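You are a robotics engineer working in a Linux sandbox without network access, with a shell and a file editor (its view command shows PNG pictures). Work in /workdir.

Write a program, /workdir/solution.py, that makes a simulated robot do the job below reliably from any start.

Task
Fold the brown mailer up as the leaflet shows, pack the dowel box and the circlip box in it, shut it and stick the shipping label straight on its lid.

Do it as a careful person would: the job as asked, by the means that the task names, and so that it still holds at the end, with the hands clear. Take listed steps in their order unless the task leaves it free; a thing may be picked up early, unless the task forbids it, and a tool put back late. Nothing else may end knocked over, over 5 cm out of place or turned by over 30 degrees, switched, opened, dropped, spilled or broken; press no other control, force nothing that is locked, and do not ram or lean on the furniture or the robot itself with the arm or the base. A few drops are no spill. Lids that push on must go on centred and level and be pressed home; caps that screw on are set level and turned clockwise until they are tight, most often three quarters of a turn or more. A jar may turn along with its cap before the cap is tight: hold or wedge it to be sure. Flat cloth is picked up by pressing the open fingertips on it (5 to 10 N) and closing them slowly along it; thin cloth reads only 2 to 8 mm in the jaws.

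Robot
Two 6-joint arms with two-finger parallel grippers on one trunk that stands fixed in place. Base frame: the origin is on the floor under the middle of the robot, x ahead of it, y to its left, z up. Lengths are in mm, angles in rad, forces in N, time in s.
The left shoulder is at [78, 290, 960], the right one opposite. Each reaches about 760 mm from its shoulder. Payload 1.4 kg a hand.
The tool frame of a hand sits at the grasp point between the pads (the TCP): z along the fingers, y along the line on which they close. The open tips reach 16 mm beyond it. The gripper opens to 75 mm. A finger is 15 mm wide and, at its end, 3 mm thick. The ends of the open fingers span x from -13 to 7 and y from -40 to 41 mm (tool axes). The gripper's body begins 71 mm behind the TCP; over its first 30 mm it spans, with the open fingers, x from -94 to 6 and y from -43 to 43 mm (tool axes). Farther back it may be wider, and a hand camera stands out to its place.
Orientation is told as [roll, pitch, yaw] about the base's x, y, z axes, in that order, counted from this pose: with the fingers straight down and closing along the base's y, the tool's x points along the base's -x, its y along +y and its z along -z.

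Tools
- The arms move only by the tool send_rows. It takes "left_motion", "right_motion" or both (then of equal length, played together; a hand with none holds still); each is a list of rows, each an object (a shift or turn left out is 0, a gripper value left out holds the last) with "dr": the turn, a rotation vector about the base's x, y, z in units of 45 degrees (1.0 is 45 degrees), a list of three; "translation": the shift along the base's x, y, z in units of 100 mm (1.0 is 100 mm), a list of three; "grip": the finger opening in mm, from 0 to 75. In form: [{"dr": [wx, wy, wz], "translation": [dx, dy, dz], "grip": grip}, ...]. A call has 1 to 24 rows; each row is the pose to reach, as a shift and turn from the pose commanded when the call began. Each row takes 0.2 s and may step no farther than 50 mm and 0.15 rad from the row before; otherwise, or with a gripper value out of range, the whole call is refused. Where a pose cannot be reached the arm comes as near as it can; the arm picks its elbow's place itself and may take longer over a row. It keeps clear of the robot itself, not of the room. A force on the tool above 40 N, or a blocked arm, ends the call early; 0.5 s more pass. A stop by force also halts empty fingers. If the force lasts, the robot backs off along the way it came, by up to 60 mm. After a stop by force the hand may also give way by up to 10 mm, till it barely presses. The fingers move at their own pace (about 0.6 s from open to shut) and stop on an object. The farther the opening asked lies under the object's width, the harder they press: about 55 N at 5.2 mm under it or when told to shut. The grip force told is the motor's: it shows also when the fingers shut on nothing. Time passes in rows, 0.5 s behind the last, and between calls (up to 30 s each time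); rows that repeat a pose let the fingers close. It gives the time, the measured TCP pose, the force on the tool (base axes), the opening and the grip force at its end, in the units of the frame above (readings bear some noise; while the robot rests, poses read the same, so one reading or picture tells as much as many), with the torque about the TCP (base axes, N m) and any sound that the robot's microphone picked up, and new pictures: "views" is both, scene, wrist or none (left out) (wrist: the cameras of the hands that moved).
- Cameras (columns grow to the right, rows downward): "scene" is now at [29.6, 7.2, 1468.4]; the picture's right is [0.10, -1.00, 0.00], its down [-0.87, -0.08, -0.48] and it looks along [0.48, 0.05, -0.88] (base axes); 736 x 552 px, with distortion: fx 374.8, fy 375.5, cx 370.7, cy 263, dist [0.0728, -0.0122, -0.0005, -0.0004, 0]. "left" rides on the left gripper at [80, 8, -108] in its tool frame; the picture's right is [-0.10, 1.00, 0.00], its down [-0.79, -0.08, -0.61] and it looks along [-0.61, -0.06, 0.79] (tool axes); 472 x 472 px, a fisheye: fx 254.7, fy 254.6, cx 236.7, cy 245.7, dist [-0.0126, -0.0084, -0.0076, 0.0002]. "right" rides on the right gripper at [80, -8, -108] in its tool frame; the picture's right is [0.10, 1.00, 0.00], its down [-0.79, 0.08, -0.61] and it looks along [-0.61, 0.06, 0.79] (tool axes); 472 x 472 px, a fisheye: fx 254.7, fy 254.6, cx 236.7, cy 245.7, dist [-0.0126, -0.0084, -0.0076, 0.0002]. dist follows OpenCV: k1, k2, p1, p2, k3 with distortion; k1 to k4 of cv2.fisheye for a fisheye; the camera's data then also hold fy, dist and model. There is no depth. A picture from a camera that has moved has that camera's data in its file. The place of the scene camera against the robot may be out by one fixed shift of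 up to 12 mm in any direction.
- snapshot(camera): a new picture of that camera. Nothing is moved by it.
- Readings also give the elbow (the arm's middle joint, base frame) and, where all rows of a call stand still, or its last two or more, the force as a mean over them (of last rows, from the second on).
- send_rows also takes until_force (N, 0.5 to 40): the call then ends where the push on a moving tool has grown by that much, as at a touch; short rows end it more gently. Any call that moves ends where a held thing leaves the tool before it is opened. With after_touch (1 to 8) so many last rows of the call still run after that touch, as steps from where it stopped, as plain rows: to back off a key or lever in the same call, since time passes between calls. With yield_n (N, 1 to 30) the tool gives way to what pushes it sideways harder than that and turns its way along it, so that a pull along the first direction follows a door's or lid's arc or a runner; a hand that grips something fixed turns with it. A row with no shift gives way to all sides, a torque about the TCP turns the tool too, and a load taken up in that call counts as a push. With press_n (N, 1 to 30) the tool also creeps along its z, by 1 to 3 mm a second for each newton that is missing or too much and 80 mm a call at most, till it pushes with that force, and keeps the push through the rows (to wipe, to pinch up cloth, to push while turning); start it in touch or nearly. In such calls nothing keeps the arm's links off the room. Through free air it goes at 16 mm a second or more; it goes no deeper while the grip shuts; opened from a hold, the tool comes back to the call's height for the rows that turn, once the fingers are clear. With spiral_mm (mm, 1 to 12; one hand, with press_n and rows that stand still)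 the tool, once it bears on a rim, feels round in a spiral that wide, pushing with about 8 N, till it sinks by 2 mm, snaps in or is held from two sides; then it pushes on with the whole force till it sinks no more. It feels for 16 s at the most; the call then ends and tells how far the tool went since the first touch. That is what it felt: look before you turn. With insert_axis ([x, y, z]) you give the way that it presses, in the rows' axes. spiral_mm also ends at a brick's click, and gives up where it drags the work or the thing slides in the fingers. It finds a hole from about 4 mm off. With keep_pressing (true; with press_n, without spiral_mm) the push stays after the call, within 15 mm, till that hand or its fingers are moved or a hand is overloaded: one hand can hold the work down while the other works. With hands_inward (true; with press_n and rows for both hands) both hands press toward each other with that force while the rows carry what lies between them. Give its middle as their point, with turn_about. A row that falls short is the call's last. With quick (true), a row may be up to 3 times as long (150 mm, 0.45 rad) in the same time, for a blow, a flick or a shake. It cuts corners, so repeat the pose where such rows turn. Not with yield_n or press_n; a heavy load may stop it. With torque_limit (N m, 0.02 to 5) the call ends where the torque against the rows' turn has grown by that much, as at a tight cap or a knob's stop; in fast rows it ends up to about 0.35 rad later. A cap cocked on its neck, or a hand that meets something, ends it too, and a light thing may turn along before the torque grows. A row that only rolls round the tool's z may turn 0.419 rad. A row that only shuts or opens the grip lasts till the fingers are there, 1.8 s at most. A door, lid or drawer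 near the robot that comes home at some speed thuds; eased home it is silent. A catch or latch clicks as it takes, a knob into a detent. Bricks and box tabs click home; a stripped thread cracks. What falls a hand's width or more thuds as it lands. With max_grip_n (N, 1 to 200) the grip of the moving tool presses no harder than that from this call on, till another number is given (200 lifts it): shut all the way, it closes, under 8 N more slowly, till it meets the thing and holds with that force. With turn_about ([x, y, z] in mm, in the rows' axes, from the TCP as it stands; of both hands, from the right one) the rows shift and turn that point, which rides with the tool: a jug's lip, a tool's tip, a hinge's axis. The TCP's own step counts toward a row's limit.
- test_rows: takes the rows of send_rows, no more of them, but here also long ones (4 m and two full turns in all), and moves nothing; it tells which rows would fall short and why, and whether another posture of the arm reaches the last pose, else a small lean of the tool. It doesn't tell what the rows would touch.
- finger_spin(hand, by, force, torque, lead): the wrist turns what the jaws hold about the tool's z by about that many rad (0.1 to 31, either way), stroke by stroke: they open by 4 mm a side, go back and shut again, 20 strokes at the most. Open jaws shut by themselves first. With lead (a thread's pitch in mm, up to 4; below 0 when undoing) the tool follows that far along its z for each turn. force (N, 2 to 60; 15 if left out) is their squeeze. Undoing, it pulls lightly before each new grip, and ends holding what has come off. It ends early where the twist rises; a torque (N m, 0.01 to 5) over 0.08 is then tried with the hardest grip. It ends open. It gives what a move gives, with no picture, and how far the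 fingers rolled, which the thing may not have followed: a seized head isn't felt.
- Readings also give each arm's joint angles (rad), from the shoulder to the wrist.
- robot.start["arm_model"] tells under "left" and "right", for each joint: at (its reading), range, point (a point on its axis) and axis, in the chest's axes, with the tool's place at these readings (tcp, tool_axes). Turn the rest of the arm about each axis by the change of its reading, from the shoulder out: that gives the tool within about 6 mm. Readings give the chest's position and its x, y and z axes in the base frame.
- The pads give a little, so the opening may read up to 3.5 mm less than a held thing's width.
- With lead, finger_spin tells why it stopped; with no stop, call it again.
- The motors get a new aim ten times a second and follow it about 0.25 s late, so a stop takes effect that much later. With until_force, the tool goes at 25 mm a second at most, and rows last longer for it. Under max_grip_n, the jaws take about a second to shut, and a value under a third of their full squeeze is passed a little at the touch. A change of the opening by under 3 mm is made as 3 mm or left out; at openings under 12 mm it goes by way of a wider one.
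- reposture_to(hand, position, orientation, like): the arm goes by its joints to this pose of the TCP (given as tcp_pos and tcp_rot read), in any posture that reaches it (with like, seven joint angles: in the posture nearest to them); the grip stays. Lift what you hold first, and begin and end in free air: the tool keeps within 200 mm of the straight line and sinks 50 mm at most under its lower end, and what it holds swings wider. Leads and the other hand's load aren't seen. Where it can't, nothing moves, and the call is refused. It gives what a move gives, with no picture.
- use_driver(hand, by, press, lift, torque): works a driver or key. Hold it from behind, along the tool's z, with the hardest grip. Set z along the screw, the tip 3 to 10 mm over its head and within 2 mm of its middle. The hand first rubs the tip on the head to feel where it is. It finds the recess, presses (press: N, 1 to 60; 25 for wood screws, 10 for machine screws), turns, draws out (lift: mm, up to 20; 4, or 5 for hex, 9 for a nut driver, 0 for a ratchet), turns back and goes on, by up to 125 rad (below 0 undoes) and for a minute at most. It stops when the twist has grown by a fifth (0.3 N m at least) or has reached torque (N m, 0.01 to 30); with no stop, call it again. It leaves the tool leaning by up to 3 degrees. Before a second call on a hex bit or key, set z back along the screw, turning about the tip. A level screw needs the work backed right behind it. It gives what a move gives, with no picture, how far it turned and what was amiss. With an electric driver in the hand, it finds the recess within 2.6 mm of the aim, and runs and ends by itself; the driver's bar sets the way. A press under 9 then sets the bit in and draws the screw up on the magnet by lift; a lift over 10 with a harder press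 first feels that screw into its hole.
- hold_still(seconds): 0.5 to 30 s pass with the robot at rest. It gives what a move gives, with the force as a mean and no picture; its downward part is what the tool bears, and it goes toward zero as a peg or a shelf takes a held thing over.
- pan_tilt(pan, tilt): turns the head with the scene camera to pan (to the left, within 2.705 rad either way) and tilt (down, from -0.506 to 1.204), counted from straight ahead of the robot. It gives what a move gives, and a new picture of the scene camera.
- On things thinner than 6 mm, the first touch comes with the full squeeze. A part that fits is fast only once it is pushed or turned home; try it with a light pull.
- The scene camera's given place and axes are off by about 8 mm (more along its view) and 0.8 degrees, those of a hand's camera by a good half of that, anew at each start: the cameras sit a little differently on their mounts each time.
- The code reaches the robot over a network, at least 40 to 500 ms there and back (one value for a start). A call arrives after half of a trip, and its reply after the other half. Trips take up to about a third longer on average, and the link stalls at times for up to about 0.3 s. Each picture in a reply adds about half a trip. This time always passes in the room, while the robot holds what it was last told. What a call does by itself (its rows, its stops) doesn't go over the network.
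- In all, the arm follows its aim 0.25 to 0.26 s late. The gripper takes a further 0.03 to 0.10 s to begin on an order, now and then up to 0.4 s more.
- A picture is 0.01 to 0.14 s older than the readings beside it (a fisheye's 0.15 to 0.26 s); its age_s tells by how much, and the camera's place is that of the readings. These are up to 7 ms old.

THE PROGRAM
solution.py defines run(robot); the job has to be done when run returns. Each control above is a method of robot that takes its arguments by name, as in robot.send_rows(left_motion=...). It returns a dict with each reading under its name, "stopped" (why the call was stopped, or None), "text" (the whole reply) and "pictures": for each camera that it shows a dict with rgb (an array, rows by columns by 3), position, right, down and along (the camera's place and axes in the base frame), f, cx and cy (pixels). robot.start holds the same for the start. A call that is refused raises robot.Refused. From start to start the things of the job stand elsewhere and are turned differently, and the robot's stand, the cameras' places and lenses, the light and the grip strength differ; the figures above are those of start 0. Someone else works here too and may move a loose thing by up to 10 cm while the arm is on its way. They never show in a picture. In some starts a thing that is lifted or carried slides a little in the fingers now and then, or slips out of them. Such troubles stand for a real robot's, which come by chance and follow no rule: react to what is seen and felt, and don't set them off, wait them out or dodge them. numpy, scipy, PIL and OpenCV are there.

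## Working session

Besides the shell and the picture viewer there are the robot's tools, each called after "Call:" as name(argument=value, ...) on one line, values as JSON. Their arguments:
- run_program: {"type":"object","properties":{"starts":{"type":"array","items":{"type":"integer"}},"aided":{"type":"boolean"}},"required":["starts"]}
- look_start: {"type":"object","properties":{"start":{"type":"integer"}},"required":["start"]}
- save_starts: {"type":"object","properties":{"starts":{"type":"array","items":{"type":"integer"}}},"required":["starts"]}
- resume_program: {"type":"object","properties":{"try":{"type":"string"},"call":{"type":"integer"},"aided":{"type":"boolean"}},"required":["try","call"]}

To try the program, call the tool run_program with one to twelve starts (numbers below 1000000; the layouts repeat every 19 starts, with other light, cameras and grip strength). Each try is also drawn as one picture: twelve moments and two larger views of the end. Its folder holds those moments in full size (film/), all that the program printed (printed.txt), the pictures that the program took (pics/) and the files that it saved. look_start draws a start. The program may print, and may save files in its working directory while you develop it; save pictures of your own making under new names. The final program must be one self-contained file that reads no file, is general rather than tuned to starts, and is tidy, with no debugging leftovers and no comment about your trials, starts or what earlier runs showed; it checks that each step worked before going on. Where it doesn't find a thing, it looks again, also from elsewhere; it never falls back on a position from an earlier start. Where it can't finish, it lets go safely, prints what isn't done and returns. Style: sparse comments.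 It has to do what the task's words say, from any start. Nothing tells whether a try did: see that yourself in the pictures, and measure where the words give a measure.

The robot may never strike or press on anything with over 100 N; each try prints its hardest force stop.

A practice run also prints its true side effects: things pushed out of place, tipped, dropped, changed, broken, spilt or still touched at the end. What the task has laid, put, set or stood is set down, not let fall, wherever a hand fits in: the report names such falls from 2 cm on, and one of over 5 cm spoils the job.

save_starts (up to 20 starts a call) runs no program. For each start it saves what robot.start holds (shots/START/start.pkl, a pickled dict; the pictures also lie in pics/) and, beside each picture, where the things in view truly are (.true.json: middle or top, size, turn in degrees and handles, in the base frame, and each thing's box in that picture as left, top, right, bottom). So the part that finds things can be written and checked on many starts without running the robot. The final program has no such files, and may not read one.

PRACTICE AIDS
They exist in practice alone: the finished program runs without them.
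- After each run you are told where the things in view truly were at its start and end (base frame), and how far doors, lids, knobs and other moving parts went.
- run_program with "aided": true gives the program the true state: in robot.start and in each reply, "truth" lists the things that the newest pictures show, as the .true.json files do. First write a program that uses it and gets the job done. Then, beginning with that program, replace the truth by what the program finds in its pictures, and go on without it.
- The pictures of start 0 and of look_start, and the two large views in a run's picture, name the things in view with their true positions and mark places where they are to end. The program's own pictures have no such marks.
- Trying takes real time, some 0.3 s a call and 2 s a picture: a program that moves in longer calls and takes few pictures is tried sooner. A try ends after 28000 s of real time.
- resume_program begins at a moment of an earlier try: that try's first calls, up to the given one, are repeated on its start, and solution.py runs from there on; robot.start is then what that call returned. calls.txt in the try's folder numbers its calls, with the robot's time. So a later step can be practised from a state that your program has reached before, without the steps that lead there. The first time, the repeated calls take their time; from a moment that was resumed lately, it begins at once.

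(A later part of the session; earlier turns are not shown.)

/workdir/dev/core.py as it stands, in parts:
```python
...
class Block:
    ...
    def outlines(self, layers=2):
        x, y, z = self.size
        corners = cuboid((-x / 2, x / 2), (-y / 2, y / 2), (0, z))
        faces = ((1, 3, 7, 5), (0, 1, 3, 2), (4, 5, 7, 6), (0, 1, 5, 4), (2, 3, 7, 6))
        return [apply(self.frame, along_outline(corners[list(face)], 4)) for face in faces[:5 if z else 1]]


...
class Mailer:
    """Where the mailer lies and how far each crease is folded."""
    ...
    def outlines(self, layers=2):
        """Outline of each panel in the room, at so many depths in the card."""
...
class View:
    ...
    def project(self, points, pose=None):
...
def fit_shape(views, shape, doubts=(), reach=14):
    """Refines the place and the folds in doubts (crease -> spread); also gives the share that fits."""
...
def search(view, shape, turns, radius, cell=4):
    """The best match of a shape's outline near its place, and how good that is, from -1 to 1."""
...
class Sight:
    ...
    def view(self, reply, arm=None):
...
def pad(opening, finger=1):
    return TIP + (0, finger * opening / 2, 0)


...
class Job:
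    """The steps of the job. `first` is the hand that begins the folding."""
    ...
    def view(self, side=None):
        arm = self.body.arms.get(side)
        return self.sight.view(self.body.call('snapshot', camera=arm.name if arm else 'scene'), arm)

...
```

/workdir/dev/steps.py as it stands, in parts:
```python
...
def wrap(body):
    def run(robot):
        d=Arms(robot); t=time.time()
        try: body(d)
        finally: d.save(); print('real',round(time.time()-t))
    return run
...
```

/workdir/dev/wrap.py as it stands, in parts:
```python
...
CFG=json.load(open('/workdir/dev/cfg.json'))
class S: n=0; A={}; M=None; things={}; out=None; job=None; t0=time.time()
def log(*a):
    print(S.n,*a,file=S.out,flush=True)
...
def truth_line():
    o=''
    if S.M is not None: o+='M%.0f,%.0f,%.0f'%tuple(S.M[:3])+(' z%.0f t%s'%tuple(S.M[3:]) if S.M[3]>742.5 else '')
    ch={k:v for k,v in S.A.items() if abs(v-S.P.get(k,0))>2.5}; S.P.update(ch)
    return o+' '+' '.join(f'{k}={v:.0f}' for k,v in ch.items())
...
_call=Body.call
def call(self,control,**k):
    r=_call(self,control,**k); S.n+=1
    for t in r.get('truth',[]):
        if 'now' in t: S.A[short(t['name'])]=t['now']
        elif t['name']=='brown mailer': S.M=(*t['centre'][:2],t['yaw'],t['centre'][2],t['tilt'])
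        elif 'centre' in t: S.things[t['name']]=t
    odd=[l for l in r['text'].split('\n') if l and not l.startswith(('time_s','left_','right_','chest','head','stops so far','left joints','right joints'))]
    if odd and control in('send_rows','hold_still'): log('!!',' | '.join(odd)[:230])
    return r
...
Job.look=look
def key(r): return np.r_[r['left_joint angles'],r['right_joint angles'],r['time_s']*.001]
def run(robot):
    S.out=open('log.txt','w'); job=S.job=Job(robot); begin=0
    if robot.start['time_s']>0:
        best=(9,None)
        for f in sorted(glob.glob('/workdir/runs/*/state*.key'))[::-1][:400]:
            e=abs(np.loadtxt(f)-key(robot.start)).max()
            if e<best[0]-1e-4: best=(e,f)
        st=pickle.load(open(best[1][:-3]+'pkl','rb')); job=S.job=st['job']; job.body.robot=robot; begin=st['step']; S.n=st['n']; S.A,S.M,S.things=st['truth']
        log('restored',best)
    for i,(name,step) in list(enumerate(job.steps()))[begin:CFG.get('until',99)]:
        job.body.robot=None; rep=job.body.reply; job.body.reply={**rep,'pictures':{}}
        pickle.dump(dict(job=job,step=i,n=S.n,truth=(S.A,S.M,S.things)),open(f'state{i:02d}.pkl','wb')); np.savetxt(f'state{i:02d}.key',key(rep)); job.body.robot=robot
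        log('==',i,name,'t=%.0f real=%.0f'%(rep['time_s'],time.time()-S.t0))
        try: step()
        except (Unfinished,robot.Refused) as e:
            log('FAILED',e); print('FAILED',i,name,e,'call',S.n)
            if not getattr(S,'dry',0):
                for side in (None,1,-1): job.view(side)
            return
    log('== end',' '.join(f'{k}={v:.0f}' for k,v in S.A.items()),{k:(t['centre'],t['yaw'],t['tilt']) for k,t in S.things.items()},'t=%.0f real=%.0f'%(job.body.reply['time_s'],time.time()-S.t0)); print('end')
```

```bash
cd /workdir; for s in 2 9; do echo "--- $s"; awk '/== 6/,0' runs/086_start$s/log.txt | cut -c1-170 ; done
```

```text
--- 2
170 == 6 one side t=329 real=414
172 first_side/carry L[-52. -55.  42.] lag[5. 7. 3.] f[2. 1. 4.] g2.4 M375,11,-91 
173 first_side/carry/hold_front/hold L[-52. -55.  42.] lag[2. 6. 1.] f[ 2. -1. 14.] g2.4 M374,11,-91 
175   fit card [380.   5. -92.] share 0.99 err 5.7,-5.8,-1.1  [1]
177 first_side/take_lid R[ 62.  91. 107.] lag[ 3.  2. -1.] f[-1.  3. -1.] g66.1 M375,12,-91 bw=72
178 first_side/take_lid/pinch R[ 62.  91. 107.] lag[ 3. -1. -0.] f[ 2.  0. -1.] g2.3 M375,12,-91 bw=79 lid=-17
179 first_side/take_lid/hold R[37. 54. 62.] lag[  6.  -6. -10.] f[ 2.  3. 10.] g2.3 M375,12,-91 bw=93 lid=-29
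180 first_side/take_lid/hand_over/release L[-58. -63.  87.] lag[ 0. -1. -4.] f[ 0. -2. -1.] g24.4 M375,12,-91 
183   fit card [380.   6. -92.] share 0.96 err 5.0,-6.0,-1.0  [1]
185 first_side/raise_side/hook L[-222.    8.    0.] lag[ 1.  3. -0.] f[-0. -3.  7.] g36.2 M369,17,-91 z743 t1 
186 first_side/raise_side/hook L[-214.    8.   19.] lag[-0. -2. -2.] f[-5.  2. -0.] g36.9 M369,15,-90 liw=3 lwt=4 low=6
187 first_side/raise_side/hook L[-214.    8.   19.] lag[-2. -2. -1.] f[-8.  1.  0.] g37.0 M369,15,-90 liw=6 low=2
188 first_side/raise_side L[-178.  -10.   30.] lag[-8. -0. -2.] f[-6. -2.  2.] g36.6 M369,14,-90 liw=25 lwt=23
189 first_side/raise_side/pinch L[-172.  -10.   38.] lag[-1.  0. -0.] f[-0.  0. -0.] g2.1 M369,14,-90 lwt=20 low=12
190 first_side/raise_side L[-82. -10.  99.] lag[-3. -4. -5.] f[-4.  1. -2.] g2.1 M364,15,-90 liw=2 lfe=90 lwt=4 low=90 lbe=90 bw=88 lid=-25
191 first_side/raise_side L[-148.  -10.  136.] lag[-0. -2. -3.] f[-0. -1.  0.] g30.0 M364,15,-90 liw=9 lfe=83 lwt=8 low=44 lbe=84
192 first_side/latch_side L[-66. -10.  98.] lag[-1. -3. -1.] f[-3. -0. -0.] g61.9 M364,15,-90 liw=20 lfe=90 lwt=19 low=90 lbe=90
193 first_side/latch_side L[-42. -10.  66.] lag[-8. -3. -6.] f[-2. -1.  2.] g55.8 M364,15,-90 liw=26 lwt=70
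194 first_side/latch_side L[-66.  20.  26.] lag[-1. -3.  3.] f[-0. -1.  3.] g29.0 M364,15,-90 z743 t1 liw=60 lwt=92
195 first_side/latch_side L[-85.  20.  24.] lag[-2.  2.  8.] f[-3. -3.  5.] g8.6 M368,13,-92 liw=111 lwt=69
196 first_side/latch_side L[-85.  20.  24.] lag[-2.  3.  6.] f[-1. -2.  3.] g9.0 M368,13,-92 
197 !! heard: click, click
197 first_side/latch_side L[-85.  20.  14.] lag[-3.  2. 13.] f[-5. -9. 19.] g9.2 M368,13,-92 liw=101 lwt=80
198 first_side/latch_side L[-85.  20.  28.] lag[-1. -1.  0.] f[ 0. -1.  0.] g20.2 M368,13,-92 
199 first_side/latch_side L[-85.   0.  95.] lag[-2. -1. -3.] f[ 0. -0. -1.] g26.2 M368,13,-92 
202   fit card [374.   8. -93.] share 0.86 err 6.2,-5.3,-0.8  [1]
202 == 7 the other side t=398 real=561
204 second_side/take_front L[-52. -52.  42.] lag[-0.  1.  2.] f[0. 1. 0.] g34.2 M368,13,-92 
205 second_side/take_front/pinch L[-52. -52.  42.] lag[-0. -2.  1.] f[-1. -2.  3.] g2.6 M368,13,-92 fw=91
206 second_side/take_front/hold_front/hold L[-52. -52.  42.] lag[-2. -2.  1.] f[-3. -3. 15.] g2.6 M367,13,-93 bw=91 lid=-30
207 second_side/take_front/hand_over/release R[166.  94. 156.] lag[-2.  5. -0.] f[-1. -4. -0.] g60.2 M367,13,-93 lid=-26
210   fit card [373.   7. -93.] share 0.87 err 5.0,-5.8,-0.5  [1]
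212 second_side/raise_side/hook R[222.   8.   0.] lag[-1.  3. -0.] f[-0. -0.  5.] g36.1 M368,9,-94 z743 t1 
213 second_side/raise_side/hook R[214.   8.  19.] lag[ 0.  2. -2.] f[ 6. -1. -0.] g36.7 M368,9,-94 riw=4 rwt=5 row=3
214 second_side/raise_side/hook R[214.   8.  19.] lag[2. 1. 1.] f[6. 1. 1.] g36.9 M368,9,-94 
215 second_side/raise_side R[178. -10.  30.] lag[ 6.  3. -1.] f[ 4. -1.  1.] g36.5 M368,9,-94 riw=20 rwt=28 row=0
216 second_side/raise_side/pinch R[172. -10.  38.] lag[2. 4. 0.] f[-1. -1.  0.] g2.1 M368,10,-94 row=9
217 second_side/raise_side R[ 82. -10.  99.] lag[ 2.  4. -0.] f[ 4.  0. -3.] g2.1 M368,9,-94 riw=0 rfe=90 rwt=6 row=90 rbe=90
218 second_side/raise_side R[148. -10. 136.] lag[ 0. -1. -3.] f[-1.  0. -1.] g30.1 M368,9,-94 riw=8 rfe=87 rwt=11 row=44
219 second_side/latch_side R[ 66. -10.  98.] lag[ 1. -1.  1.] f[2. 0. 1.] g62.1 M368,9,-94 riw=15 rfe=90 rwt=22 row=90
220 second_side/latch_side R[ 42. -10.  66.] lag[ 7. -1. -3.] f[ 2. -0.  1.] g52.9 M368,9,-94 riw=22 rwt=72
221 second_side/latch_side R[66. 20. 26.] lag[ 1. -2.  5.] f[ 1. -2.  3.] g27.3 M370,10,-93 riw=54 rwt=99
222 second_side/latch_side R[85. 20. 24.] lag[1. 2. 9.] f[ 2. -3.  6.] g8.8 M373,12,-92 riw=108 rwt=73
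223 second_side/latch_side R[85. 20. 24.] lag[ 1.  2. 10.] f[ 1. -1.  2.] g8.7 M373,12,-92 riw=105 rwt=76
224 second_side/latch_side R[85. 20. 14.] lag[-1.  3. 16.] f[ 6. -5. 16.] g8.8 M375,13,-93 
225 second_side/latch_side R[85. 20. 14.] lag[-0.  1. 13.] f[ 4. -6. 26.] g8.7 M375,13,-93 
226 second_side/latch_side R[85. 20. 14.] lag[ 1. -2.  9.] f[ 4. -6. 31.] g8.7 M377,13,-93 
227 second_side/latch_side R[85. 20. 28.] lag[1. 1. 2.] f[-0. -1.  0.] g19.6 M377,13,-93 
228 second_side/latch_side R[85. 20. 24.] lag[-0.  1.  5.] f[ 1. -2.  4.] g8.7 M377,13,-93 bw=88
229 second_side/latch_side R[85. 20. 24.] lag[0. 0. 5.] f[ 0. -1.  1.] g8.7 M377,13,-93 
230 second_side/latch_side R[85. 20. 14.] lag[-1. -1. 12.] f[ 3. -7. 21.] g8.6 M377,13,-93 
231 second_side/latch_side R[85. 20. 14.] lag[-0. -2.  9.] f[ 3. -7. 26.] g8.7 M378,13,-93 
232 second_side/latch_side R[85. 20. 14.] lag[ 1. -5.  5.] f[ 4. -7. 29.] g8.7 M378,13,-93 
233 second_side/latch_side R[85. 20. 28.] lag[ 2. -2. -3.] f[-1. -0. -1.] g19.6 M378,13,-93 riw=102
234 second_side/latch_side R[85. 20. 24.] lag[ 0. -1.  1.] f[ 1. -1.  2.] g8.7 M379,13,-93 
235 second_side/latch_side R[85. 20. 24.] lag[ 0. -1.  1.] f[ 1. -2.  1.] g8.7 M379,13,-93 
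236 second_side/latch_side R[85. 20. 14.] lag[-1. -3.  8.] f[ 4. -7. 22.] g8.6 M379,13,-93 
237 second_side/latch_side R[85. 20. 14.] lag[-0. -5.  6.] f[ 4. -9. 25.] g8.6 M379,13,-93 
238 second_side/latch_side R[85. 20. 14.] lag[ 2. -8.  2.] f[ 3. -6. 28.] g8.6 M379,13,-93 
239 second_side/latch_side R[85. 20. 28.] lag[ 1. -1. -3.] f[ 1.  0. -0.] g19.6 M379,13,-93 
240 second_side/latch_side R[85.  0. 95.] lag[ 1. -3. -3.] f[-0. -0. -1.] g25.6 M379,13,-93 
241 FAILED an inner wall did not lock
--- 9
150 == 6 one side t=315 real=442
152 first_side/carry L[-52. -55.  42.] lag[6. 7. 4.] f[2. 1. 2.] g2.4 M373,8,-92 
153 first_side/carry/hold_front/hold L[-52. -55.  42.] lag[3. 6. 2.] f[ 2. -0. 14.] g2.4 M373,8,-92 
155   fit card [381.   6. -92.] share 0.92 err 8.3,-2.3,-0.3  [1]
157 first_side/take_lid R[ 62.  90. 108.] lag[ 3.  2. -4.] f[ 0. -1. -0.] g66.0 M373,9,-92 
158 first_side/take_lid/pinch R[ 62.  90. 108.] lag[ 3. -1. -2.] f[ 1. -1. -0.] g2.4 M373,9,-92 bw=79 lid=-17
159 first_side/take_lid/hold R[37. 54. 62.] lag[  6.  -3. -11.] f[1. 4. 9.] g2.2 M373,10,-92 bw=89 lid=-26
160 first_side/take_lid/hand_over/release L[-59. -62.  87.] lag[ 1.  1. -1.] f[-0.  1. -1.] g24.5 M373,10,-92 
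163   fit card [382.   7. -93.] share 0.87 err 8.9,-3.0,-0.6  [1]
165 first_side/raise_side/hook L[-223.    8.    0.] lag[ 1.  1. -2.] f[ 0. -0.  6.] g36.2 M370,12,-92 z743 t1 
166 first_side/raise_side/hook L[-214.    8.   19.] lag[ 1. -3. -1.] f[-6. -0. -1.] g36.7 M366,13,-91 liw=5 lwt=6 low=5
167 first_side/raise_side/hook L[-214.    8.   19.] lag[-1. -2. -1.] f[-6. -0.  1.] g37.1 M366,13,-91 
168 first_side/raise_side L[-178.  -10.   30.] lag[-5. -2. -1.] f[-4. -1.  2.] g36.6 M366,12,-91 liw=21 lwt=28 low=1 lid=-29
169 first_side/raise_side/pinch L[-172.  -10.   38.] lag[-1. -0. -1.] f[-0. -1.  0.] g2.0 M366,11,-91 liw=16 low=10
170 first_side/raise_side L[-82. -10.  99.] lag[-2. -3. -4.] f[-4. -2. -1.] g2.0 M364,11,-91 lfe=90 liw=-1 lwt=7 low=90 lbe=90 lid=-25
171 first_side/raise_side L[-148.  -10.  136.] lag[ 0. -1. -3.] f[ 0. -0. -0.] g30.1 M364,11,-91 lfe=84 liw=6 lwt=12 low=44 lbe=84
172 first_side/latch_side L[-66. -10.  98.] lag[-1. -2. -1.] f[-1.  1.  1.] g62.1 M364,12,-91 lfe=90 liw=13 lwt=24 low=90 lbe=90
173 first_side/latch_side L[-42. -10.  66.] lag[-5. -1. -3.] f[-1. -1.  2.] g52.9 M364,12,-91 liw=18 lwt=72
174 first_side/latch_side L[-66.  20.  26.] lag[-2. -1.  3.] f[-1. -1.  3.] g28.7 M365,12,-91 z743 t2 liw=57 lwt=96
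175 first_side/latch_side L[-85.  20.  24.] lag[-3.  2.  7.] f[-0. -4.  4.] g8.7 M368,10,-92 liw=111 lwt=69
176 first_side/latch_side L[-85.  20.  24.] lag[-1.  2.  7.] f[-2. -3.  5.] g9.9 M368,10,-92 
177 first_side/latch_side L[-85.  20.  14.] lag[-4.  3.  9.] f[-4. -4. 16.] g10.0 M368,10,-92 
178 first_side/latch_side L[-85.  20.  14.] lag[-5.  2.  4.] f[-2. -1. 15.] g10.0 M368,10,-92 
179 !! heard: click, click
179 first_side/latch_side L[-85.  20.  14.] lag[ -7.  -6. -10.] f[-1.  2. 18.] g9.4 M363,11,-92 liw=99 lwt=82
180 first_side/latch_side L[-85.  20.  28.] lag[-1. -2. -3.] f[ 0. -1. -1.] g20.2 M363,11,-91 lid=-28
181 first_side/latch_side L[-85.  -0.  95.] lag[-3. -3. -4.] f[ 1. -1. -1.] g26.4 M363,11,-91 
184   fit card [372.   9. -92.] share 0.79 err 9.4,-2.2,-1.3  [1]
184 == 7 the other side t=396 real=625
186 second_side/take_front L[-52. -52.  42.] lag[0. 3. 3.] f[-1. -0.  0.] g34.3 M363,11,-91 
187 second_side/take_front/pinch L[-52. -52.  42.] lag[ 1. -2.  3.] f[-1. -2.  3.] g2.6 M363,11,-91 fw=91
188 second_side/take_front/hold_front/hold L[-52. -52.  42.] lag[-2. -1.  2.] f[-1. -2. 16.] g2.6 M362,10,-92 
189 second_side/take_front/hand_over/release R[168.  95. 156.] lag[-3.  8.  0.] f[ 1.  1. -1.] g60.4 M362,10,-92 
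192   fit card [371.   8. -93.] share 0.76 err 9.1,-2.1,-0.7  [1]
194 second_side/raise_side/hook R[222.   8.   0.] lag[-1.  3.  1.] f[-1. -0.  8.] g36.0 M365,3,-94 z743 t1 
195 second_side/raise_side/hook R[214.   8.  19.] lag[ 1.  2. -2.] f[ 6. -3.  0.] g36.7 M366,4,-94 riw=6 rwt=6 row=3
196 second_side/raise_side/hook R[214.   8.  19.] lag[2. 5. 0.] f[ 7. -0.  0.] g36.7 M366,4,-94 
197 second_side/raise_side R[178. -10.  30.] lag[4. 6. 4.] f[ 5. -1.  3.] g36.6 M366,4,-94 riw=20 rwt=34 row=-0
198 second_side/raise_side/pinch R[172. -10.  38.] lag[2. 6. 3.] f[-1.  1. -1.] g2.0 M366,5,-94 riw=14 rwt=28 row=13
199 second_side/raise_side R[ 82. -10.  99.] lag[ 4.  5. -3.] f[ 5.  0. -3.] g2.0 M366,4,-94 riw=-2 rwt=8 rfe=90 row=90 rbe=90
200 second_side/raise_side R[148. -10. 136.] lag[ 1. -3. -1.] f[ 1. -2. -0.] g30.1 M365,4,-94 riw=5 rwt=14 rfe=87 row=44
201 second_side/latch_side R[ 66. -10.  98.] lag[ 2. -1. -1.] f[ 1. -1.  1.] g62.1 M366,4,-94 riw=13 rwt=28 rfe=90 row=90
202 second_side/latch_side R[ 42. -10.  66.] lag[ 7. -1. -4.] f[ 2. -1.  2.] g52.9 M366,4,-94 rwt=81
203 second_side/latch_side R[66. 20. 26.] lag[ 2. -3.  6.] f[ 1. -3.  4.] g29.6 M369,6,-92 riw=51 rwt=98
204 second_side/latch_side R[85. 20. 24.] lag[-0.  3. 10.] f[ 7. -6.  8.] g12.9 M372,8,-91 riw=98 rwt=73
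205 second_side/latch_side R[85. 20. 24.] lag[ 1.  2. 11.] f[ 1. -0.  1.] g10.0 M372,8,-91 riw=109 rwt=69
206 second_side/latch_side R[85. 20. 14.] lag[ 2.  3. 12.] f[ 3. -5. 18.] g10.4 M372,8,-91 
207 second_side/latch_side R[85. 20. 14.] lag[2. 3. 5.] f[ 2. -2. 18.] g10.0 M374,8,-92 
208 !! right hand out of reach, approached as far as the arm can: row 6 (row 6: the arm would meet the robot's body; short by 4.0 mm and 0.017 rad) | heard: click, click
208 second_side/latch_side R[85. 20. 14.] lag[ 4. -4. -8.] f[ 1.  1. 17.] g9.4 M374,6,-94 riw=99 rwt=81
209 second_side/latch_side R[85. 20. 28.] lag[-1.  4. -1.] f[-1. -0. -0.] g20.4 M373,5,-94 
210 second_side/latch_side R[85.  0. 95.] lag[-4.  5.  2.] f[ 0.  0. -1.] g26.5 M373,5,-94 
214   fit card [382.   2. -94.] share 0.96 err 8.8,-2.7,-0.4 lid=-31(-26) [1]
214 == 8 packing t=471 real=807
216 pack/carry L[-52. -52.  42.] lag[3. 1. 3.] f[ 0. -0.  2.] g2.4 M390,0,-89 
217 pack/carry/hold_front/hold L[-52. -52.  42.] lag[1. 2. 2.] f[-1. -1. 15.] g2.4 M390,0,-89 
219   fit card [398.  -3. -90.] share 0.97 err 8.5,-3.1,-0.6  [1]
221 pack/carry L[-52. -52.  42.] lag[6. 6. 3.] f[0. 2. 4.] g2.4 M397,-2,-88 
222 pack/carry/hold_front/hold L[-52. -52.  42.] lag[4. 7. 1.] f[ 1. -0. 14.] g2.4 M397,-2,-88 
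224   fit card [406.  -5. -88.] share 0.96 err 8.5,-2.7,-0.4  [1]
226 pack/release L[-59. -59.  87.] lag[-3. -2. -7.] f[-0.  0. -0.] g24.5 M390,4,-89 
228   fit card [399.   2. -90.] share 0.96 err 8.8,-2.3,-0.8 lid=-30(-26) [1]
230   fit green [ 536. -377.   45.] share 0.72 err -0.1,-3.1,-0.7 [1]
233   fit green [ 539. -381.  226.] share 1.00 err 3.2,-6.6,-0.5 [1]
234 pack/pick_box R[388. 134.   6.] lag[-1.  0.  3.] f[ 0. -2.  0.] g72.1 M390,4,-89 
235 pack/pick_box R[388. 134.   4.] lag[-1.  1.  4.] f[-1.  1.  2.] g49.0 M390,4,-89 
236 pack/pick_box R[388. 134.  46.] lag[-1. -3. -7.] f[ 0. -3. -0.] g49.0 M390,4,-89 
237   fit card [399.   2. -90.] share 0.96 err 8.8,-2.4,-0.8  [1]
239 pack/put_box R[27. -1. 87.] lag[ 0. -1. -4.] f[ 1.  0. -1.] g49.0 M348,118,-88 
240 pack/put_box R[27.  0.  9.] lag[ 1. -3.  2.] f[ 0. -0.  1.] g49.0 M350,117,-87 z758 t18 
241 pack/put_box R[27.  0.  9.] lag[-0. -1.  1.] f[0. 1. 0.] g57.0 M351,122,-88 z759 t19 
242 pack/put_box R[27.  0. 87.] lag[ 1. -1. -5.] f[ 0. -0. -1.] g57.0 M349,120,-87 
244   fit blue [ 662. -282.    3.] share 0.64 err 3.8,-5.0,-4.7 [1]
246 pack/pick_box R[286. 204.  40.] lag[ 1. -3. -6.] f[ 0.  1. -0.] g0.0 M349,120,-87 
248   fit blue [ 543. -285.    2.] share 0.56 err 3.7,-2.7,-6.1 [1]
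251   fit blue [ 542. -287.  188.] share 0.99 err 3.0,-5.1,-0.3 [1]
252 pack/pick_box R[290. 135.   7.] lag[1. 3. 4.] f[1. 0. 0.] g67.0 M349,120,-87 
253 pack/pick_box R[289. 134.   4.] lag[1. 4. 6.] f[0. 1. 2.] g43.9 M349,120,-87 
254 pack/pick_box R[290. 135.  47.] lag[-1. -5. -8.] f[-0.  0. -2.] g43.9 M349,120,-87 
255   fit card [399.   2. -90.] share 0.00 err 49.8,-118.4,-2.8  [1]
255   fit card [359. 118. -87.] share 0.97 err 9.9,-2.1,0.1  [1]
256 !! right hand out of reach, approached as far as the arm can: row 11 (row 11: the arm would meet the other arm; short by 11.0 mm and 0.0 rad)
258 !! right hand out of reach, approached as far as the arm can: row 1 (row 1: the arm would meet the other arm; short by 21.0 mm and 0.017 rad)
258 pack/put_box R[-33.  -1.  88.] lag[ 98.  17. -14.] f[ 1. -0. -0.] g43.9 M322,169,-78 
259 !! right hand out of reach, approached as far as the arm can: row 1 (row 1: the arm would meet the other arm; short by 15.0 mm and 0.0 rad)
259 pack/put_box R[-102.  -13.   10.] lag[168.  29.  64.] f[ 1. -1.  0.] g43.9 M322,169,-78 
260 pack/put_box R[-102.  -13.   10.] lag[167.  30.  67.] f[ 1. -0. -0.] g51.9 M321,170,-77 
261 pack/put_box R[-102.  -13.   88.] lag[172.  27.  55.] f[ 0.  0. -2.] g51.9 M321,170,-77 
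262 !! right hand out of reach, approached as far as the arm can: row 4 (row 4: joint 4 at its end (1 is at the shoulder); short by 20.0 mm and 0.0 rad)
264   fit card [342. 123. -78.] share 0.18 err 20.6,-47.0,-1.1  [1]
264   fit card [332. 168. -78.] share 0.88 err 10.8,-2.1,-1.0  [1]
264 == 9 the wings t=563 real=905
266 fold_wings/take_lid L[-62.  75. 116.] lag[-5.  0. -6.] f[-1.  1.  0.] g66.3 M324,176,-76 
267 fold_wings/take_lid/pinch L[-62.  75. 116.] lag[-2. -3. -2.] f[ 1. -0. -1.] g2.0 M328,175,-76 lid=-12
268 fold_wings/take_lid/hold L[-37.  54.  62.] lag[-5.  1. -7.] f[ 1.  2. 16.] g2.0 M327,176,-77 lid=-1
270   fit card [337. 174. -77.] share 0.91 err 10.1,-2.2,-0.2  [1]
272 fold_wings/fold_wing R[116.  76. 118.] lag[ 2. -3.  3.] f[1. 0. 1.] g59.8 M327,176,-77 
273 fold_wings/fold_wing R[ 51.  38. 118.] lag[ 8. -4.  0.] f[ 3. -3.  0.] g18.0 M325,176,-77 rlw=151
274 fold_wings/fold_wing/pinch R[ 51.  52. 118.] lag[ 8. -5. -1.] f[ 3. -3.  1.] g4.9 M325,176,-78 rlw=172
275 fold_wings/fold_wing/hold R[31. 54. 62.] lag[ 12. -11.  -7.] f[ 3. -2. 20.] g4.9 M325,176,-78 
276 fold_wings/release L[-160.   40.  160.] lag[-1. -6. -3.] f[-0.  1.  0.] g60.2 M325,177,-78 
277 fold_wings L[-200.   20.  190.] lag[-3. -2. -4.] f[-0.  0.  0.] g60.2 M325,177,-78 
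279   fit card [336. 175. -79.] share 0.94 err 10.5,-1.9,-0.6  [1]
281 fold_wings/fold_wing L[-116.   76.  128.] lag[-3. -3. -3.] f[-1. -1. -0.] g60.2 M325,177,-78 
282 fold_wings/fold_wing L[-51.  38. 128.] lag[-6. -2. -5.] f[-2. -1.  0.] g18.4 M324,177,-78 llw=144
283 fold_wings/fold_wing/pinch L[-51.  53. 128.] lag[-6. -2. -5.] f[-4. -1.  1.] g4.4 M323,177,-77 llw=172
284 fold_wings/fold_wing/hold L[-31.  54.  62.] lag[-9. -5. -8.] f[-5.  1. 13.] g4.4 M323,177,-77 
285 fold_wings/release R[165.  48. 158.] lag[-0. -1. -4.] f[-0.  0. -1.] g60.0 M324,176,-76 rlw=104
287   fit card [335. 174. -76.] share 0.88 err 11.2,-2.4,-0.5  [1]
287 == 10 shutting the lid t=616 real=959
288 shut_lid R[ 15.  72. 203.] lag[ 34. -49. -56.] f[-0.  0.  0.] g68.0 M325,175,-76 
289 shut_lid R[ 15.  23. 145.] lag[13. 17. -4.] f[-0.  3.  7.] g35.0 M326,173,-74 tf=4
290 shut_lid R[ 15.   8. 116.] lag[22.  9.  7.] f[ 5. -2.  4.] g34.9 L[-31.  54.  62.] lag[-6.  2. -6.] f[-2.  1. 12.] g4.2 M332,173,-70 z747 t3 lid=44 tf=-22
291 shut_lid L[-165.   19.  146.] lag[-0. -3. -3.] f[1. 0. 0.] g24.3 M320,191,-67 lid=31 llw=103 tf=-6
293 shut_lid L[ 0. 79. 42.] lag[-5.  0. -2.] f[-0. -0.  0.] g0.0 M320,192,-67 
294   fit card [331. 190. -67.] share 0.78 err 11.0,-1.7,0.0  [1]
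296 shut_lid R[  8. -25.  75.] lag[ 1. 13. 16.] f[ 1. -0.  6.] g48.3 L[ 0. 59. 42.] lag[-4. -2. -5.] f[ 0.  0. -1.] g0.0 M307,226,-72 lid=65 tf=-19
297 shut_lid R[  8. -11. 110.] lag[-3.  2.  5.] f[ 1. -2.  0.] g48.5 L[-190.   70.  110.] lag[ 0. -2. -3.] f[ 0. -1. -1.] g0.0 M294,226,-76 lid=42 tf=-8
299 shut_lid/press/press R[  7. -31.  64.] lag[-4.  7. 11.] f[-1.  1.  9.] g2.0 M221,198,-67 z786 t79 lid=82 tf=-2
300 shut_lid/press/press R[  7. -31.  72.] lag[-3.  7.  2.] f[-2.  2. 11.] g2.0 M221,198,-67 z786 t79 
301 shut_lid/release R[  7. -31. 100.] lag[ 3.  7. -5.] f[ 1. -1. -1.] g2.0 M216,186,-68 z784 t67 lid=67
303   fit card [359. 190. -89.] share 0.10 err 52.3,138.3,1.9 lid=90(40) [1]
303   fit card [362.  53. -89.] share 0.38 err 54.9,1.4,2.5 lid=90(40) [1]
303 == 11 taking the label t=661 real=1003
304   fit paper [ 649.  234. -110.] share 1.00 err 10.3,-5.8,-0.3 [1]
306 take_label L[-183.  267.   75.] lag[-3. -3. -1.] f[-1. -1.  0.] g29.9 M306,52,-91 z791 t41 lid=40
307 take_label L[-183.  267.   75.] lag[-3. -1.  4.] f[-1. -0.  0.] g0.3 M306,52,-91 z790 t41 
308 take_label L[-203.  218.  135.] lag[-1. -1. -4.] f[-0.  0. -0.] g0.2 M306,52,-91 z790 t41 
308 == 12 sticking the label on t=675 real=1019
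309 !! left hand out of reach, approached as far as the arm can: row 6 (row 6: the arm would meet the other arm; short by 14.0 mm and 0.017 rad)
309 FAILED it found no way there; nothing moved
```

```bash
cd /workdir; cat runs/086_start11/log.txt; cat > dev/vw.py <<'EOF'
import sys; sys.path.insert(0,'/workdir/dev')
import pickle,glob,numpy as np,cv2,copy
from core import *
np.set_printoptions(precision=1,suppress=True,linewidth=200)
NAMES={'front':'fw','back':'bw','lid':'lid','tuck':'tf'}
for s,c in((1,'r'),(-1,'l')): NAMES.update({('outer',s):c+'ow',('top',s):c+'wt',('inner',s):c+'iw',('front ear',s):c+'fe',('back ear',s):c+'be',('wing',s):c+'lw'})
def load(f):
    d=pickle.load(open(f,'rb')); pic=dict(d['pic']); pic['rgb']=cv2.imdecode(pic['rgb'],1)
    sight=d['sight']; arm=[a for a in sight.arms if a.side==d['side']]
    v=sight.view({**d['reply'],'pictures':{d['name']:pic}},arm[0] if arm else None); d['rgb']=pic['rgb']
    return v,d
def draw(v,d,shapes=(),zoom=1,crop=None):
    im=cv2.resize(d['rgb'][...,::-1].copy(),None,fx=zoom,fy=zoom,interpolation=cv2.INTER_CUBIC)
    for sh in shapes:
        for o in sh.outlines(1): cv2.polylines(im,[np.round(((v.project(o)+.5)*zoom-.5)*8).astype(np.int32)],True,(0,0,255),1,cv2.LINE_AA,3)
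    if crop: x0,y0,x1,y1=[int(c*zoom) for c in crop]; im=im[y0:y1,x0:x1]
    return im
if __name__=='__main__':
    # vw.py out zoom file[:x0,y0,x1,y1][+] ...
    ims=[]
    for a in sys.argv[3:]:
        plus=a.endswith('+'); a=a.rstrip('+'); f,*c=a.split(':'); v,d=load(glob.glob('/workdir/runs/'+f+'*')[0])
        ims.append(draw(v,d,[d['mailer']] if plus else [],float(sys.argv[2]),list(map(int,c[0].split(','))) if c else None))
    h=max(i.shape[0] for i in ims); cv2.imwrite(sys.argv[1],np.hstack([np.pad(i,((0,h-i.shape[0]),(0,4),(0,0))) for i in ims]))
EOF
ls runs/086_start11; python - <<'EOF'
import sys; sys.path.insert(0,'/workdir/dev')
from vw import *
v,d=load('/workdir/runs/086_start11/v003s.pkl')
b,val=search(v, Mailer((420, 0, 0)), range(-180, 180, 4), 300, 5); print(b.place,val,d['sight'].tints)
b2,sh=fit_shape([v],b); print(b2.place,sh)
cv2.imwrite('/tmp/a.png',np.hstack([draw(v,d,[b2]),cv2.cvtColor((v.inks['card']*255*(0.5+0.5*v.free)).astype(np.uint8),cv2.COLOR_GRAY2BGR)]))
EOF
```

```text
0 == 0 finding the things t=0 real=0
3   fit card [421.  19. -83.] share 0.45 err -18.4,-12.2,-0.3  [1]
6   fit card [421.  19. -83.] share 0.45 err -18.4,-12.2,-0.2  [1]
8   fit card [420.  23. -83.] share 0.43 err -19.1,-7.7,-0.3  [1]
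10   fit card [423.  19. -83.] share 0.44 err -16.5,-12.0,-0.1  [1]
11 FAILED the mailer was not found
calls.txt
film
film.png
log.txt
pics
printed.txt
solution.py
state00.key
state00.pkl
v003s.pkl
v006s.pkl
v008s.pkl
v010s.pkl
v012s.pkl
v013r.pkl
v014l.pkl
[420.  25. -84.] 0.9011314488025315 {'scene': (array([107.3, 114.2, 116.6], dtype=float32), np.float64(0.3847451664507389))}
[420.6  18.8 -83.3] 0.4461118690313779
```

View /tmp/a.png

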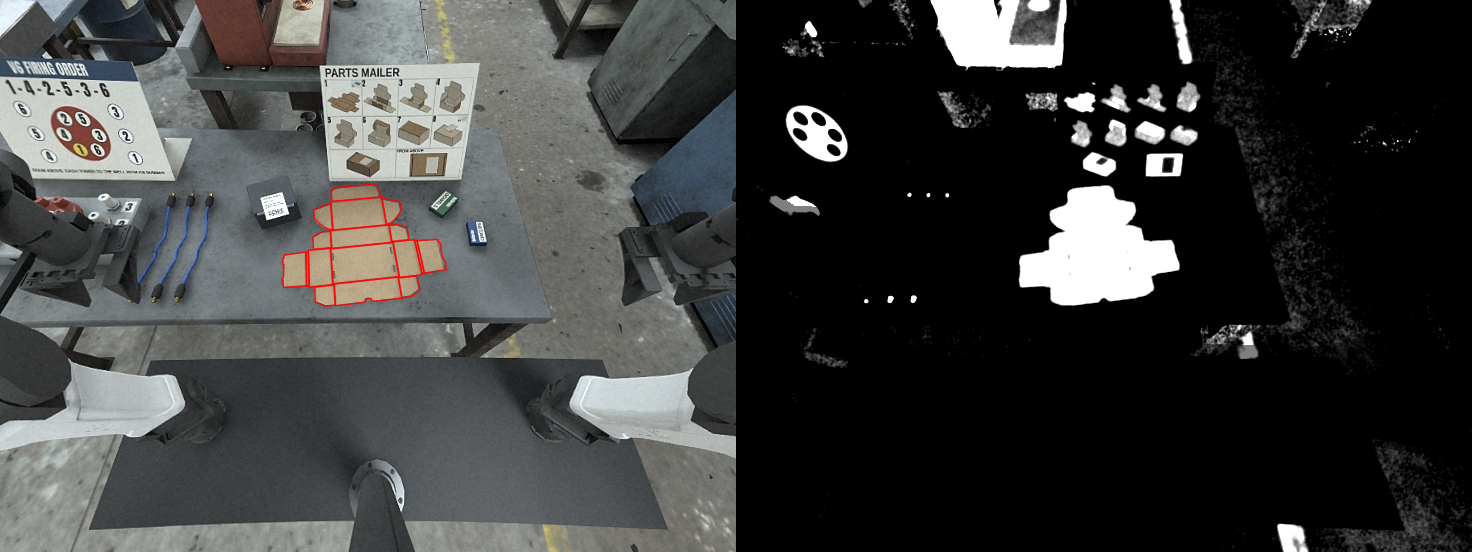

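```bash
cd /workdir; python - <<'EOF'
s=open('dev/wrap.py').read()
s=s.replace("""    r=_call(self,control,**k); S.n+=1
""","""    r=_call(self,control,**k); S.n+=1
    pickle.dump((S.n,control,{**{a:b for a,b in r.items() if a!='arm_model'},'pictures':{c:{**p,'rgb':cv2.imencode('.png',np.asarray(p['rgb']))[1]} for c,p in r['pictures'].items()}}),S.rep); S.rep.flush()
    print(S.n,*key(r),file=S.keys,flush=True)
""")
i=s.index("def run(robot):"); j=s.index("    for i,(name,step) in list(")
s=s[:i]+'''class Proxy:
    def __init__(s,robot,replies): s.robot,s.replies,s.Refused=robot,replies,robot.Refused
    def __getattr__(s,name):
        def f(**k):
            if s.replies:
                n,c,r=s.replies.pop(0); assert c==name,(n,c,name)
                if not s.replies: log('-- live from here')
                return {**r,'pictures':{c:{**p,'rgb':cv2.imdecode(p['rgb'],1)} for c,p in r['pictures'].items()}}
            return getattr(s.robot,name)(**k)
        return f
def stream(f):
    with open(f,'rb') as h:
        while True:
            try: yield pickle.load(h)
            except EOFError: return
def variant():
    for k in range(99):
        try: os.mkdir(f'/tmp/variant/{k}'); return k
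        except FileExistsError: pass
def run(robot):
    S.out=open('log.txt','w'); S.rep=open('replies.pkl','wb'); S.keys=open('keys.txt','w'); job=S.job=Job(robot); begin=0
    if CFG.get('patch'): exec(open(CFG['patch']).read(),globals())
    if robot.start['time_s']>0:
        best=(9,None,0); want=key(robot.start)
        for d in sorted(glob.glob('/workdir/runs/*'))[::-1][:40]:
            cand=[(abs(np.loadtxt(f)-want).max(),d,pickle.load(open(f[:-3]+'pkl','rb'))['n']) for f in glob.glob(d+'/state*.key') if abs(np.loadtxt(f)-want).max()<1e-3]
            if os.path.exists(d+'/keys.txt') and os.path.getsize(d+'/keys.txt'):
                K=np.loadtxt(d+'/keys.txt',ndmin=2); e=abs(K[:,1:]-want).max(1); cand.append((e.min(),d,int(K[e.argmin(),0])))
            for c in cand:
                if c[0]<best[0]-1e-7: best=c
        _,d,n=best
        st=max((s for s in (pickle.load(open(f,'rb')) for f in sorted(glob.glob(d+'/state*.pkl'))) if s['n']<=n),key=lambda s:(s['n'],s['step']))
        robot=Proxy(robot,[x for x in stream(d+'/replies.pkl') if st['n']<x[0]<=n] if n>st['n'] else [])
        job=S.job=st['job']; job.body.robot=robot; begin=st['step']; S.n=st['n']; S.A,S.M,S.things=st['truth']
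        log('restored',best)
'''+s[j:]
s=s.replace("np.r_[r['left_joint angles'],r['right_joint angles'],r['time_s']*.001]","np.r_[r['left_joint angles'],r['right_joint angles'],r['time_s']*.001]")
s=s.replace("if abs(v-S.P.get(k,0))>2.5}","if abs(v-S.P.get(k,0))>CFG.get('step',2.5)}")
open('dev/wrap.py','w').write(s)
EOF
grep -A12 "== 6" runs/086_start16/log.txt | grep fit; grep -B3 "== 6" runs/086_start16/log.txt | cut -c1-150;  sed -n '/== 6/,+24p' runs/086_start16/log.txt | grep fit; for s in 2 9 13 16; do grep -E "fold_ear |FRONT|raise_front [LR]\[.*fw=1|raise_back .*bw=1" runs/086_start$s/log.txt | grep -E "=[0-9]" | sed 's/.*lag/lag/' | tr '\n' ';' | sed 's/f\[[^]]*\]//g; s/  */ /g'; echo; done
```

```text
155   fit card [386. -16. -86.] share 0.90 err 10.6,2.3,0.2  [1]
161   fit card [385. -16. -86.] share 0.77 err 10.1,3.3,0.5 lid=-9(-24) [1]
167   fit card [385. -17. -86.] share 0.84 err 10.2,2.5,0.5 lid=-18(-25) [1]
145 fold_ears/fold_ear L[-57.  30.  12.] lag[-0.  5.  4.] f[-1. -2. -0.] g0.0 M376,5,-88 lbe=146 bw=74
147 fold_ears/fold_ear L[-150.   10.   75.] lag[ 1. -3. -2.] f[ 0. -0. -1.] g0.0 M376,5,-88 lbe=84
150   fit card [386.   8. -88.] share 0.98 err 10.1,2.5,0.1 lbe=85(84) bw=74(74) lid=-31(-28) [1]
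150 == 6 one side t=293 real=442
155   fit card [386. -16. -86.] share 0.90 err 10.6,2.3,0.2  [1]
161   fit card [385. -16. -86.] share 0.77 err 10.1,3.3,0.5 lid=-9(-24) [1]
167   fit card [385. -17. -86.] share 0.84 err 10.2,2.5,0.5 lid=-18(-25) [1]
175   fit card [389. -21. -88.] share 0.94 err 10.1,2.8,0.3  [1]
lag[-0. 1. 3.] g29.5 M403,-60,-68 rfe=-20 lfe=-20 fw=144;lag[-32. 5. -34.] g2.1 M398,-103,-68 bw=138 lid=-44;lag[-1. -5. -1.] g0.0 M379,7,-90 lfe=146;lag[ 1. -3. -2.] g0.0 M379,7,-90 lfe=83;lag[-2. 6. 4.] g0.0 M379,6,-90 lbe=144 bw=69 llw=-1;lag[ 3. -2. -2.] g0.0 M379,6,-90 lbe=82;lag[ 2. -4. -0.] g0.0 M381,7,-89 rfe=146;lag[-1. -4. -2.] g0.0 M381,7,-89 rfe=83;lag[1. 4. 5.] g0.0 M382,7,-89 rbe=143;lag[-1. -2. -4.] g0.0 M382,7,-89 rbe=82;
lag[0. 3. 3.] g29.6 M409,-54,-70 rfe=-20 fw=144 lfe=-20;lag[-31. 6. -33.] g2.0 M397,-110,-68 bw=138 lbe=-3 lid=-45;lag[-3. -3. 0.] g0.0 M375,2,-91 lfe=145;lag[ 0. -6. -3.] g0.0 M375,2,-91 lfe=84;lag[-5. 6. 3.] g0.0 M375,0,-91 bw=71 lbe=138 llw=-1;lag[ 2. 1. -1.] g0.0 M375,0,-91 lbe=79;lag[ 2. -3. -1.] g0.0 M378,1,-89 rfe=150;lag[ 1. -3. -2.] g0.0 M378,1,-89 rfe=86;lag[2. 5. 3.] g0.0 M378,1,-89 rbe=144;lag[-0. 0. -2.] g0.0 M378,1,-89 rbe=82;
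lag[1. 2. 3.] g30.4 M374,-55,-66 rfe=-23 fw=145 lfe=-23;lag[-8. 0. -3.] g2.3 M359,-63,-69 rbe=-8 lid=-48 lbe=-8 bw=141;lag[-2. -3. 0.] g0.0 M387,-4,-91 lfe=145;lag[ 1. -3. -3.] g0.0 M387,-4,-91 lfe=84;lag[-8. 6. 0.] g0.0 M387,-10,-94 lbe=129 bw=76;lag[ 1. -0. -3.] g0.0 M387,-10,-93 lbe=74;lag[ 2. -3. -1.] g0.0 M388,-9,-92 rfe=148;lag[-1. -3. -3.] g0.0 M388,-9,-92 rfe=86;lag[3. 6. 3.] g0.0 M388,-8,-92 rbe=148 bw=79;lag[-1. -3. -3.] g0.0 M388,-8,-92 rbe=85;
lag[-1. 9. 4.] g30.2 M417,39,-108 lfe=-20 fw=144 rfe=-20;lag[ 13. 4. -11.] g2.3 M410,84,-114 lbe=-8 bw=141 rbe=-8 lid=-48;lag[ 1. -3. -1.] g0.0 M374,-1,-89 rfe=146;lag[-1. -4. -3.] g0.0 M374,-1,-89 rfe=84;lag[ 8. 6. -2.] g0.0 M374,7,-86 bw=76 rbe=122;lag[-2. -2. -2.] g0.0 M374,6,-86 rfe=73 rbe=71;lag[-2. -4. -1.] g0.0 M376,5,-88 lfe=149;lag[ 1. -2. -2.] g0.0 M376,5,-88 lfe=85;lag[-0. 5. 4.] g0.0 M376,5,-88 lbe=146 bw=74;lag[ 1. -3. -2.] g0.0 M376,5,-88 lbe=84;
```

```bash
cd /workdir; for s in 2 9; do awk '/== 4/,/== 5/' runs/086_start$s/log.txt | cut -c1-200; done; awk '/== 0/,/== 3/' runs/086_start13/log.txt | cut -c1-150 | grep -vE "pick_box|put_box" | sed 's/lag\[[^]]*\]//g; s/f\[[^]]*\]//g'
```

```text
103 == 4 the back wall t=199 real=244
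105 raise_back/carry R[ 52. -55.  42.] lag[-4.  8.  2.] f[-0.  0.  1.] g2.4 M400,-101,-68 z743 t1 
106 raise_back/carry/hold_front/hold R[ 52. -55.  42.] lag[-2.  7.  0.] f[-2.  1. 13.] g2.4 M400,-101,-68 z743 t1 
108   fit card [ 404. -107.  -69.] share 0.88 err 3.8,-6.1,-1.0  [1]
110 raise_back/carry R[ 52. -55.  42.] lag[-1.  7.  2.] f[0. 2. 2.] g2.4 M401,-104,-68 
111 raise_back/carry/hold_front/hold R[ 52. -55.  42.] lag[ 0.  6. -0.] f[-1. -0. 14.] g2.4 M400,-104,-68 fw=86
113   fit card [ 404. -109.  -69.] share 0.91 err 3.7,-5.4,-0.7  [1]
115 raise_back/carry R[ 52. -55.  42.] lag[-0.  7.  1.] f[0. 2. 2.] g2.4 M401,-105,-68 
116 raise_back/carry/hold_front/hold R[ 52. -55.  42.] lag[ 1.  6. -0.] f[-1.  2. 14.] g2.4 M400,-105,-68 
118   fit card [ 404. -110.  -69.] share 0.91 err 3.8,-5.4,-0.7  [1]
120 raise_back L[-76. 171.  90.] lag[-24. -34. -38.] f[-1. -1.  0.] g69.5 M400,-105,-68 
121 raise_back/pinch L[-76. 163. 100.] lag[-19. -21. -32.] f[0. 2. 1.] g2.1 M400,-105,-68 llw=3 lid=-5
123 raise_back L[-76.  -1. 119.] lag[-32.   5. -34.] f[-3.  1. 13.] g2.1 M398,-103,-68 bw=138 lid=-44
126 raise_back L[-154.  122.  176.] lag[ 1. -1. -4.] f[ 0. -0. -0.] g60.1 M398,-103,-69 bw=77 lid=-23
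129   fit card [ 402. -110.  -69.] share 0.86 err 4.2,-7.1,-0.3 bw=78(77) lid=-26(-23) [1]
129 == 5 the ears t=248 real=304
83 == 4 the back wall t=173 real=241
85 raise_back/carry R[ 52. -55.  42.] lag[-2.  7.  2.] f[-1.  0.  2.] g2.6 M398,-108,-68 z743 t1 
86 raise_back/carry/hold_front/hold R[ 52. -55.  42.] lag[-1.  7.  0.] f[-2.  1. 13.] g2.6 M397,-108,-68 
88   fit card [ 405. -111.  -69.] share 0.93 err 7.6,-3.0,-1.0  [1]
90 raise_back/carry R[ 52. -55.  42.] lag[-1.  8.  2.] f[-2.  0.  3.] g2.6 M398,-110,-69 
91 raise_back/carry/hold_front/hold R[ 52. -55.  42.] lag[ 0.  7. -0.] f[-1.  1. 14.] g2.6 M397,-110,-68 
93   fit card [ 405. -113.  -69.] share 0.95 err 7.7,-2.6,-1.0  [1]
95 raise_back/carry R[ 52. -55.  42.] lag[-0.  7.  2.] f[-0.  1.  1.] g2.6 M398,-111,-69 
96 raise_back/carry/hold_front/hold R[ 52. -55.  42.] lag[ 1.  5. -0.] f[-1.  1. 12.] g2.6 M398,-111,-68 
98   fit card [ 405. -114.  -69.] share 0.95 err 6.8,-3.0,-1.1  [1]
100 raise_back L[-76. 171.  90.] lag[-27. -38. -37.] f[1. 2. 0.] g70.2 M397,-112,-68 
101 raise_back/pinch L[-76. 163. 100.] lag[-18. -20. -28.] f[1. 4. 2.] g2.0 M397,-112,-68 lid=-4 llw=3
103 raise_back L[-76.  -1. 119.] lag[-31.   6. -33.] f[-2. -1. 14.] g2.0 M397,-110,-68 bw=138 lbe=-3 lid=-45
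106 raise_back L[-154.  122.  176.] lag[ 1. -1. -1.] f[-0. -2. -0.] g60.2 M398,-111,-69 bw=78 lid=-24
109   fit card [ 405. -114.  -70.] share 0.91 err 7.3,-2.9,-0.7 bw=79(78) lid=-28(-24) [1]
109 == 5 the ears t=227 real=313
0 == 0 finding the things t=0 real=0
3   fit card [413.  41. 119.] share 0.94 err 4.2,-13.2,-0.1  [1]
23   fit paper [590. 269. -64.] share 1.00 err -7.7,-0.6,-0.8 [1]
23   fit green [ 437. -316.  -81.] share 0.95 err -8.3,0.1,-0.7 [1]
23   fit blue [ 314. -272.  -19.] share 0.91 err -5.7,-1.3,-0.2 [1]
23 == 1 making room t=36 real=58
26   fit blue [ 313. -275.  161.] share 0.97 err -7.0,-4.1,-0.4 [1]
38   fit green [ 439. -319.  -80.] share 0.99 err -5.9,-2.5,-0.3 [1]
43   fit green [ 364. -284.  -85.] share 0.98 err -7.6,-0.5,0.2 [1]
46   fit green [ 366. -284.  -85.] share 0.99 err -5.9,0.0,0.2 [1]
54 == 2 bringing the mailer within reach t=121 real=139
56   fit card [403.  54. 119.] share 0.98 err -6.3,-0.2,0.0  [1]
58 drag_blank R[-142.   89.   28.]   g0.0 L[146.   9.  28.]   g0.0 M398,66,155 
60   fit card [391.  66. 155.] share 0.91 err -7.5,-0.3,-0.3  [1]
62 drag_blank R[-91. 148.  28.]   g0.0 L[ 70. -44.  28.]   g0.0 M386,62,174 
64   fit card [379.  61. 174.] share 0.94 err -7.1,-0.6,-0.4  [1]
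66 drag_blank R[-78. 158.  28.]   g0.0 L[ 64. -48.  28.]   g0.0 M375,51,-169 
68   fit card [368.  51. 191.] share 0.95 err -7.4,-0.2,0.3  [1]
70 drag_blank R[-28. 198.  28.]   g0.0 L[  -5. -100.   28.]   g0.0 M367,36,-143 
72   fit card [360.  36. 217.] share 0.95 err -7.0,-0.5,-0.2  [1]
74 drag_blank R[  3. 198.  28.]   g0.0 L[-23. -99.  28.]   g0.0 M361,12,-120 
76   fit card [354.  12. 240.] share 0.97 err -7.2,0.2,-0.4  [1]
78 drag_blank R[ 75. 134.  28.]   g0.0 L[-91. -29.  28.]   g0.0 M363,-10,-102 
80   fit card [355. -10. 258.] share 0.98 err -7.8,0.1,-0.3  [1]
82 drag_blank R[137.  75.  28.]   g0.0 L[-94.  50.  28.]   g0.0 M363,-31,-84 
84   fit card [356. -32. 276.] share 0.97 err -6.8,-0.9,0.4  [1]
86 drag_blank R[141.  73.  28.]   g0.0 L[-90.  55.  28.]   g0.0 M374,-55,-67 
88   fit card [367. -56. 293.] share 0.96 err -7.5,-0.7,0.5  [1]
90 drag_blank R[121.  11.  28.]   g0.0 L[-97.  91.  28.]   g0.0 M374,-50,-68 
92   fit card [367. -50. 292.] share 0.96 err -6.8,-0.5,0.3  [1]
94 drag_blank R[127.  10.  28.]   g0.0 L[-93.  84.  28.]   g0.0 M374,-50,-68 
96   fit card [367. -51. 292.] share 0.96 err -6.8,-0.5,0.3  [1]
98 drag_blank R[127.  10.  28.]   g0.0 L[-93.  85.  28.]   g0.0 M374,-50,-68 
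100   fit card [367. -51. 292.] share 0.96 err -6.9,-0.6,0.3  [1]
102 drag_blank R[127.  10.  28.]   g0.0 L[-93.  85.  28.]   g0.0 M374,-50,-68 
104   fit card [367. -51. 292.] share 0.96 err -7.0,-0.5,0.3  [1]
113 == 3 the front wall t=273 real=292
```

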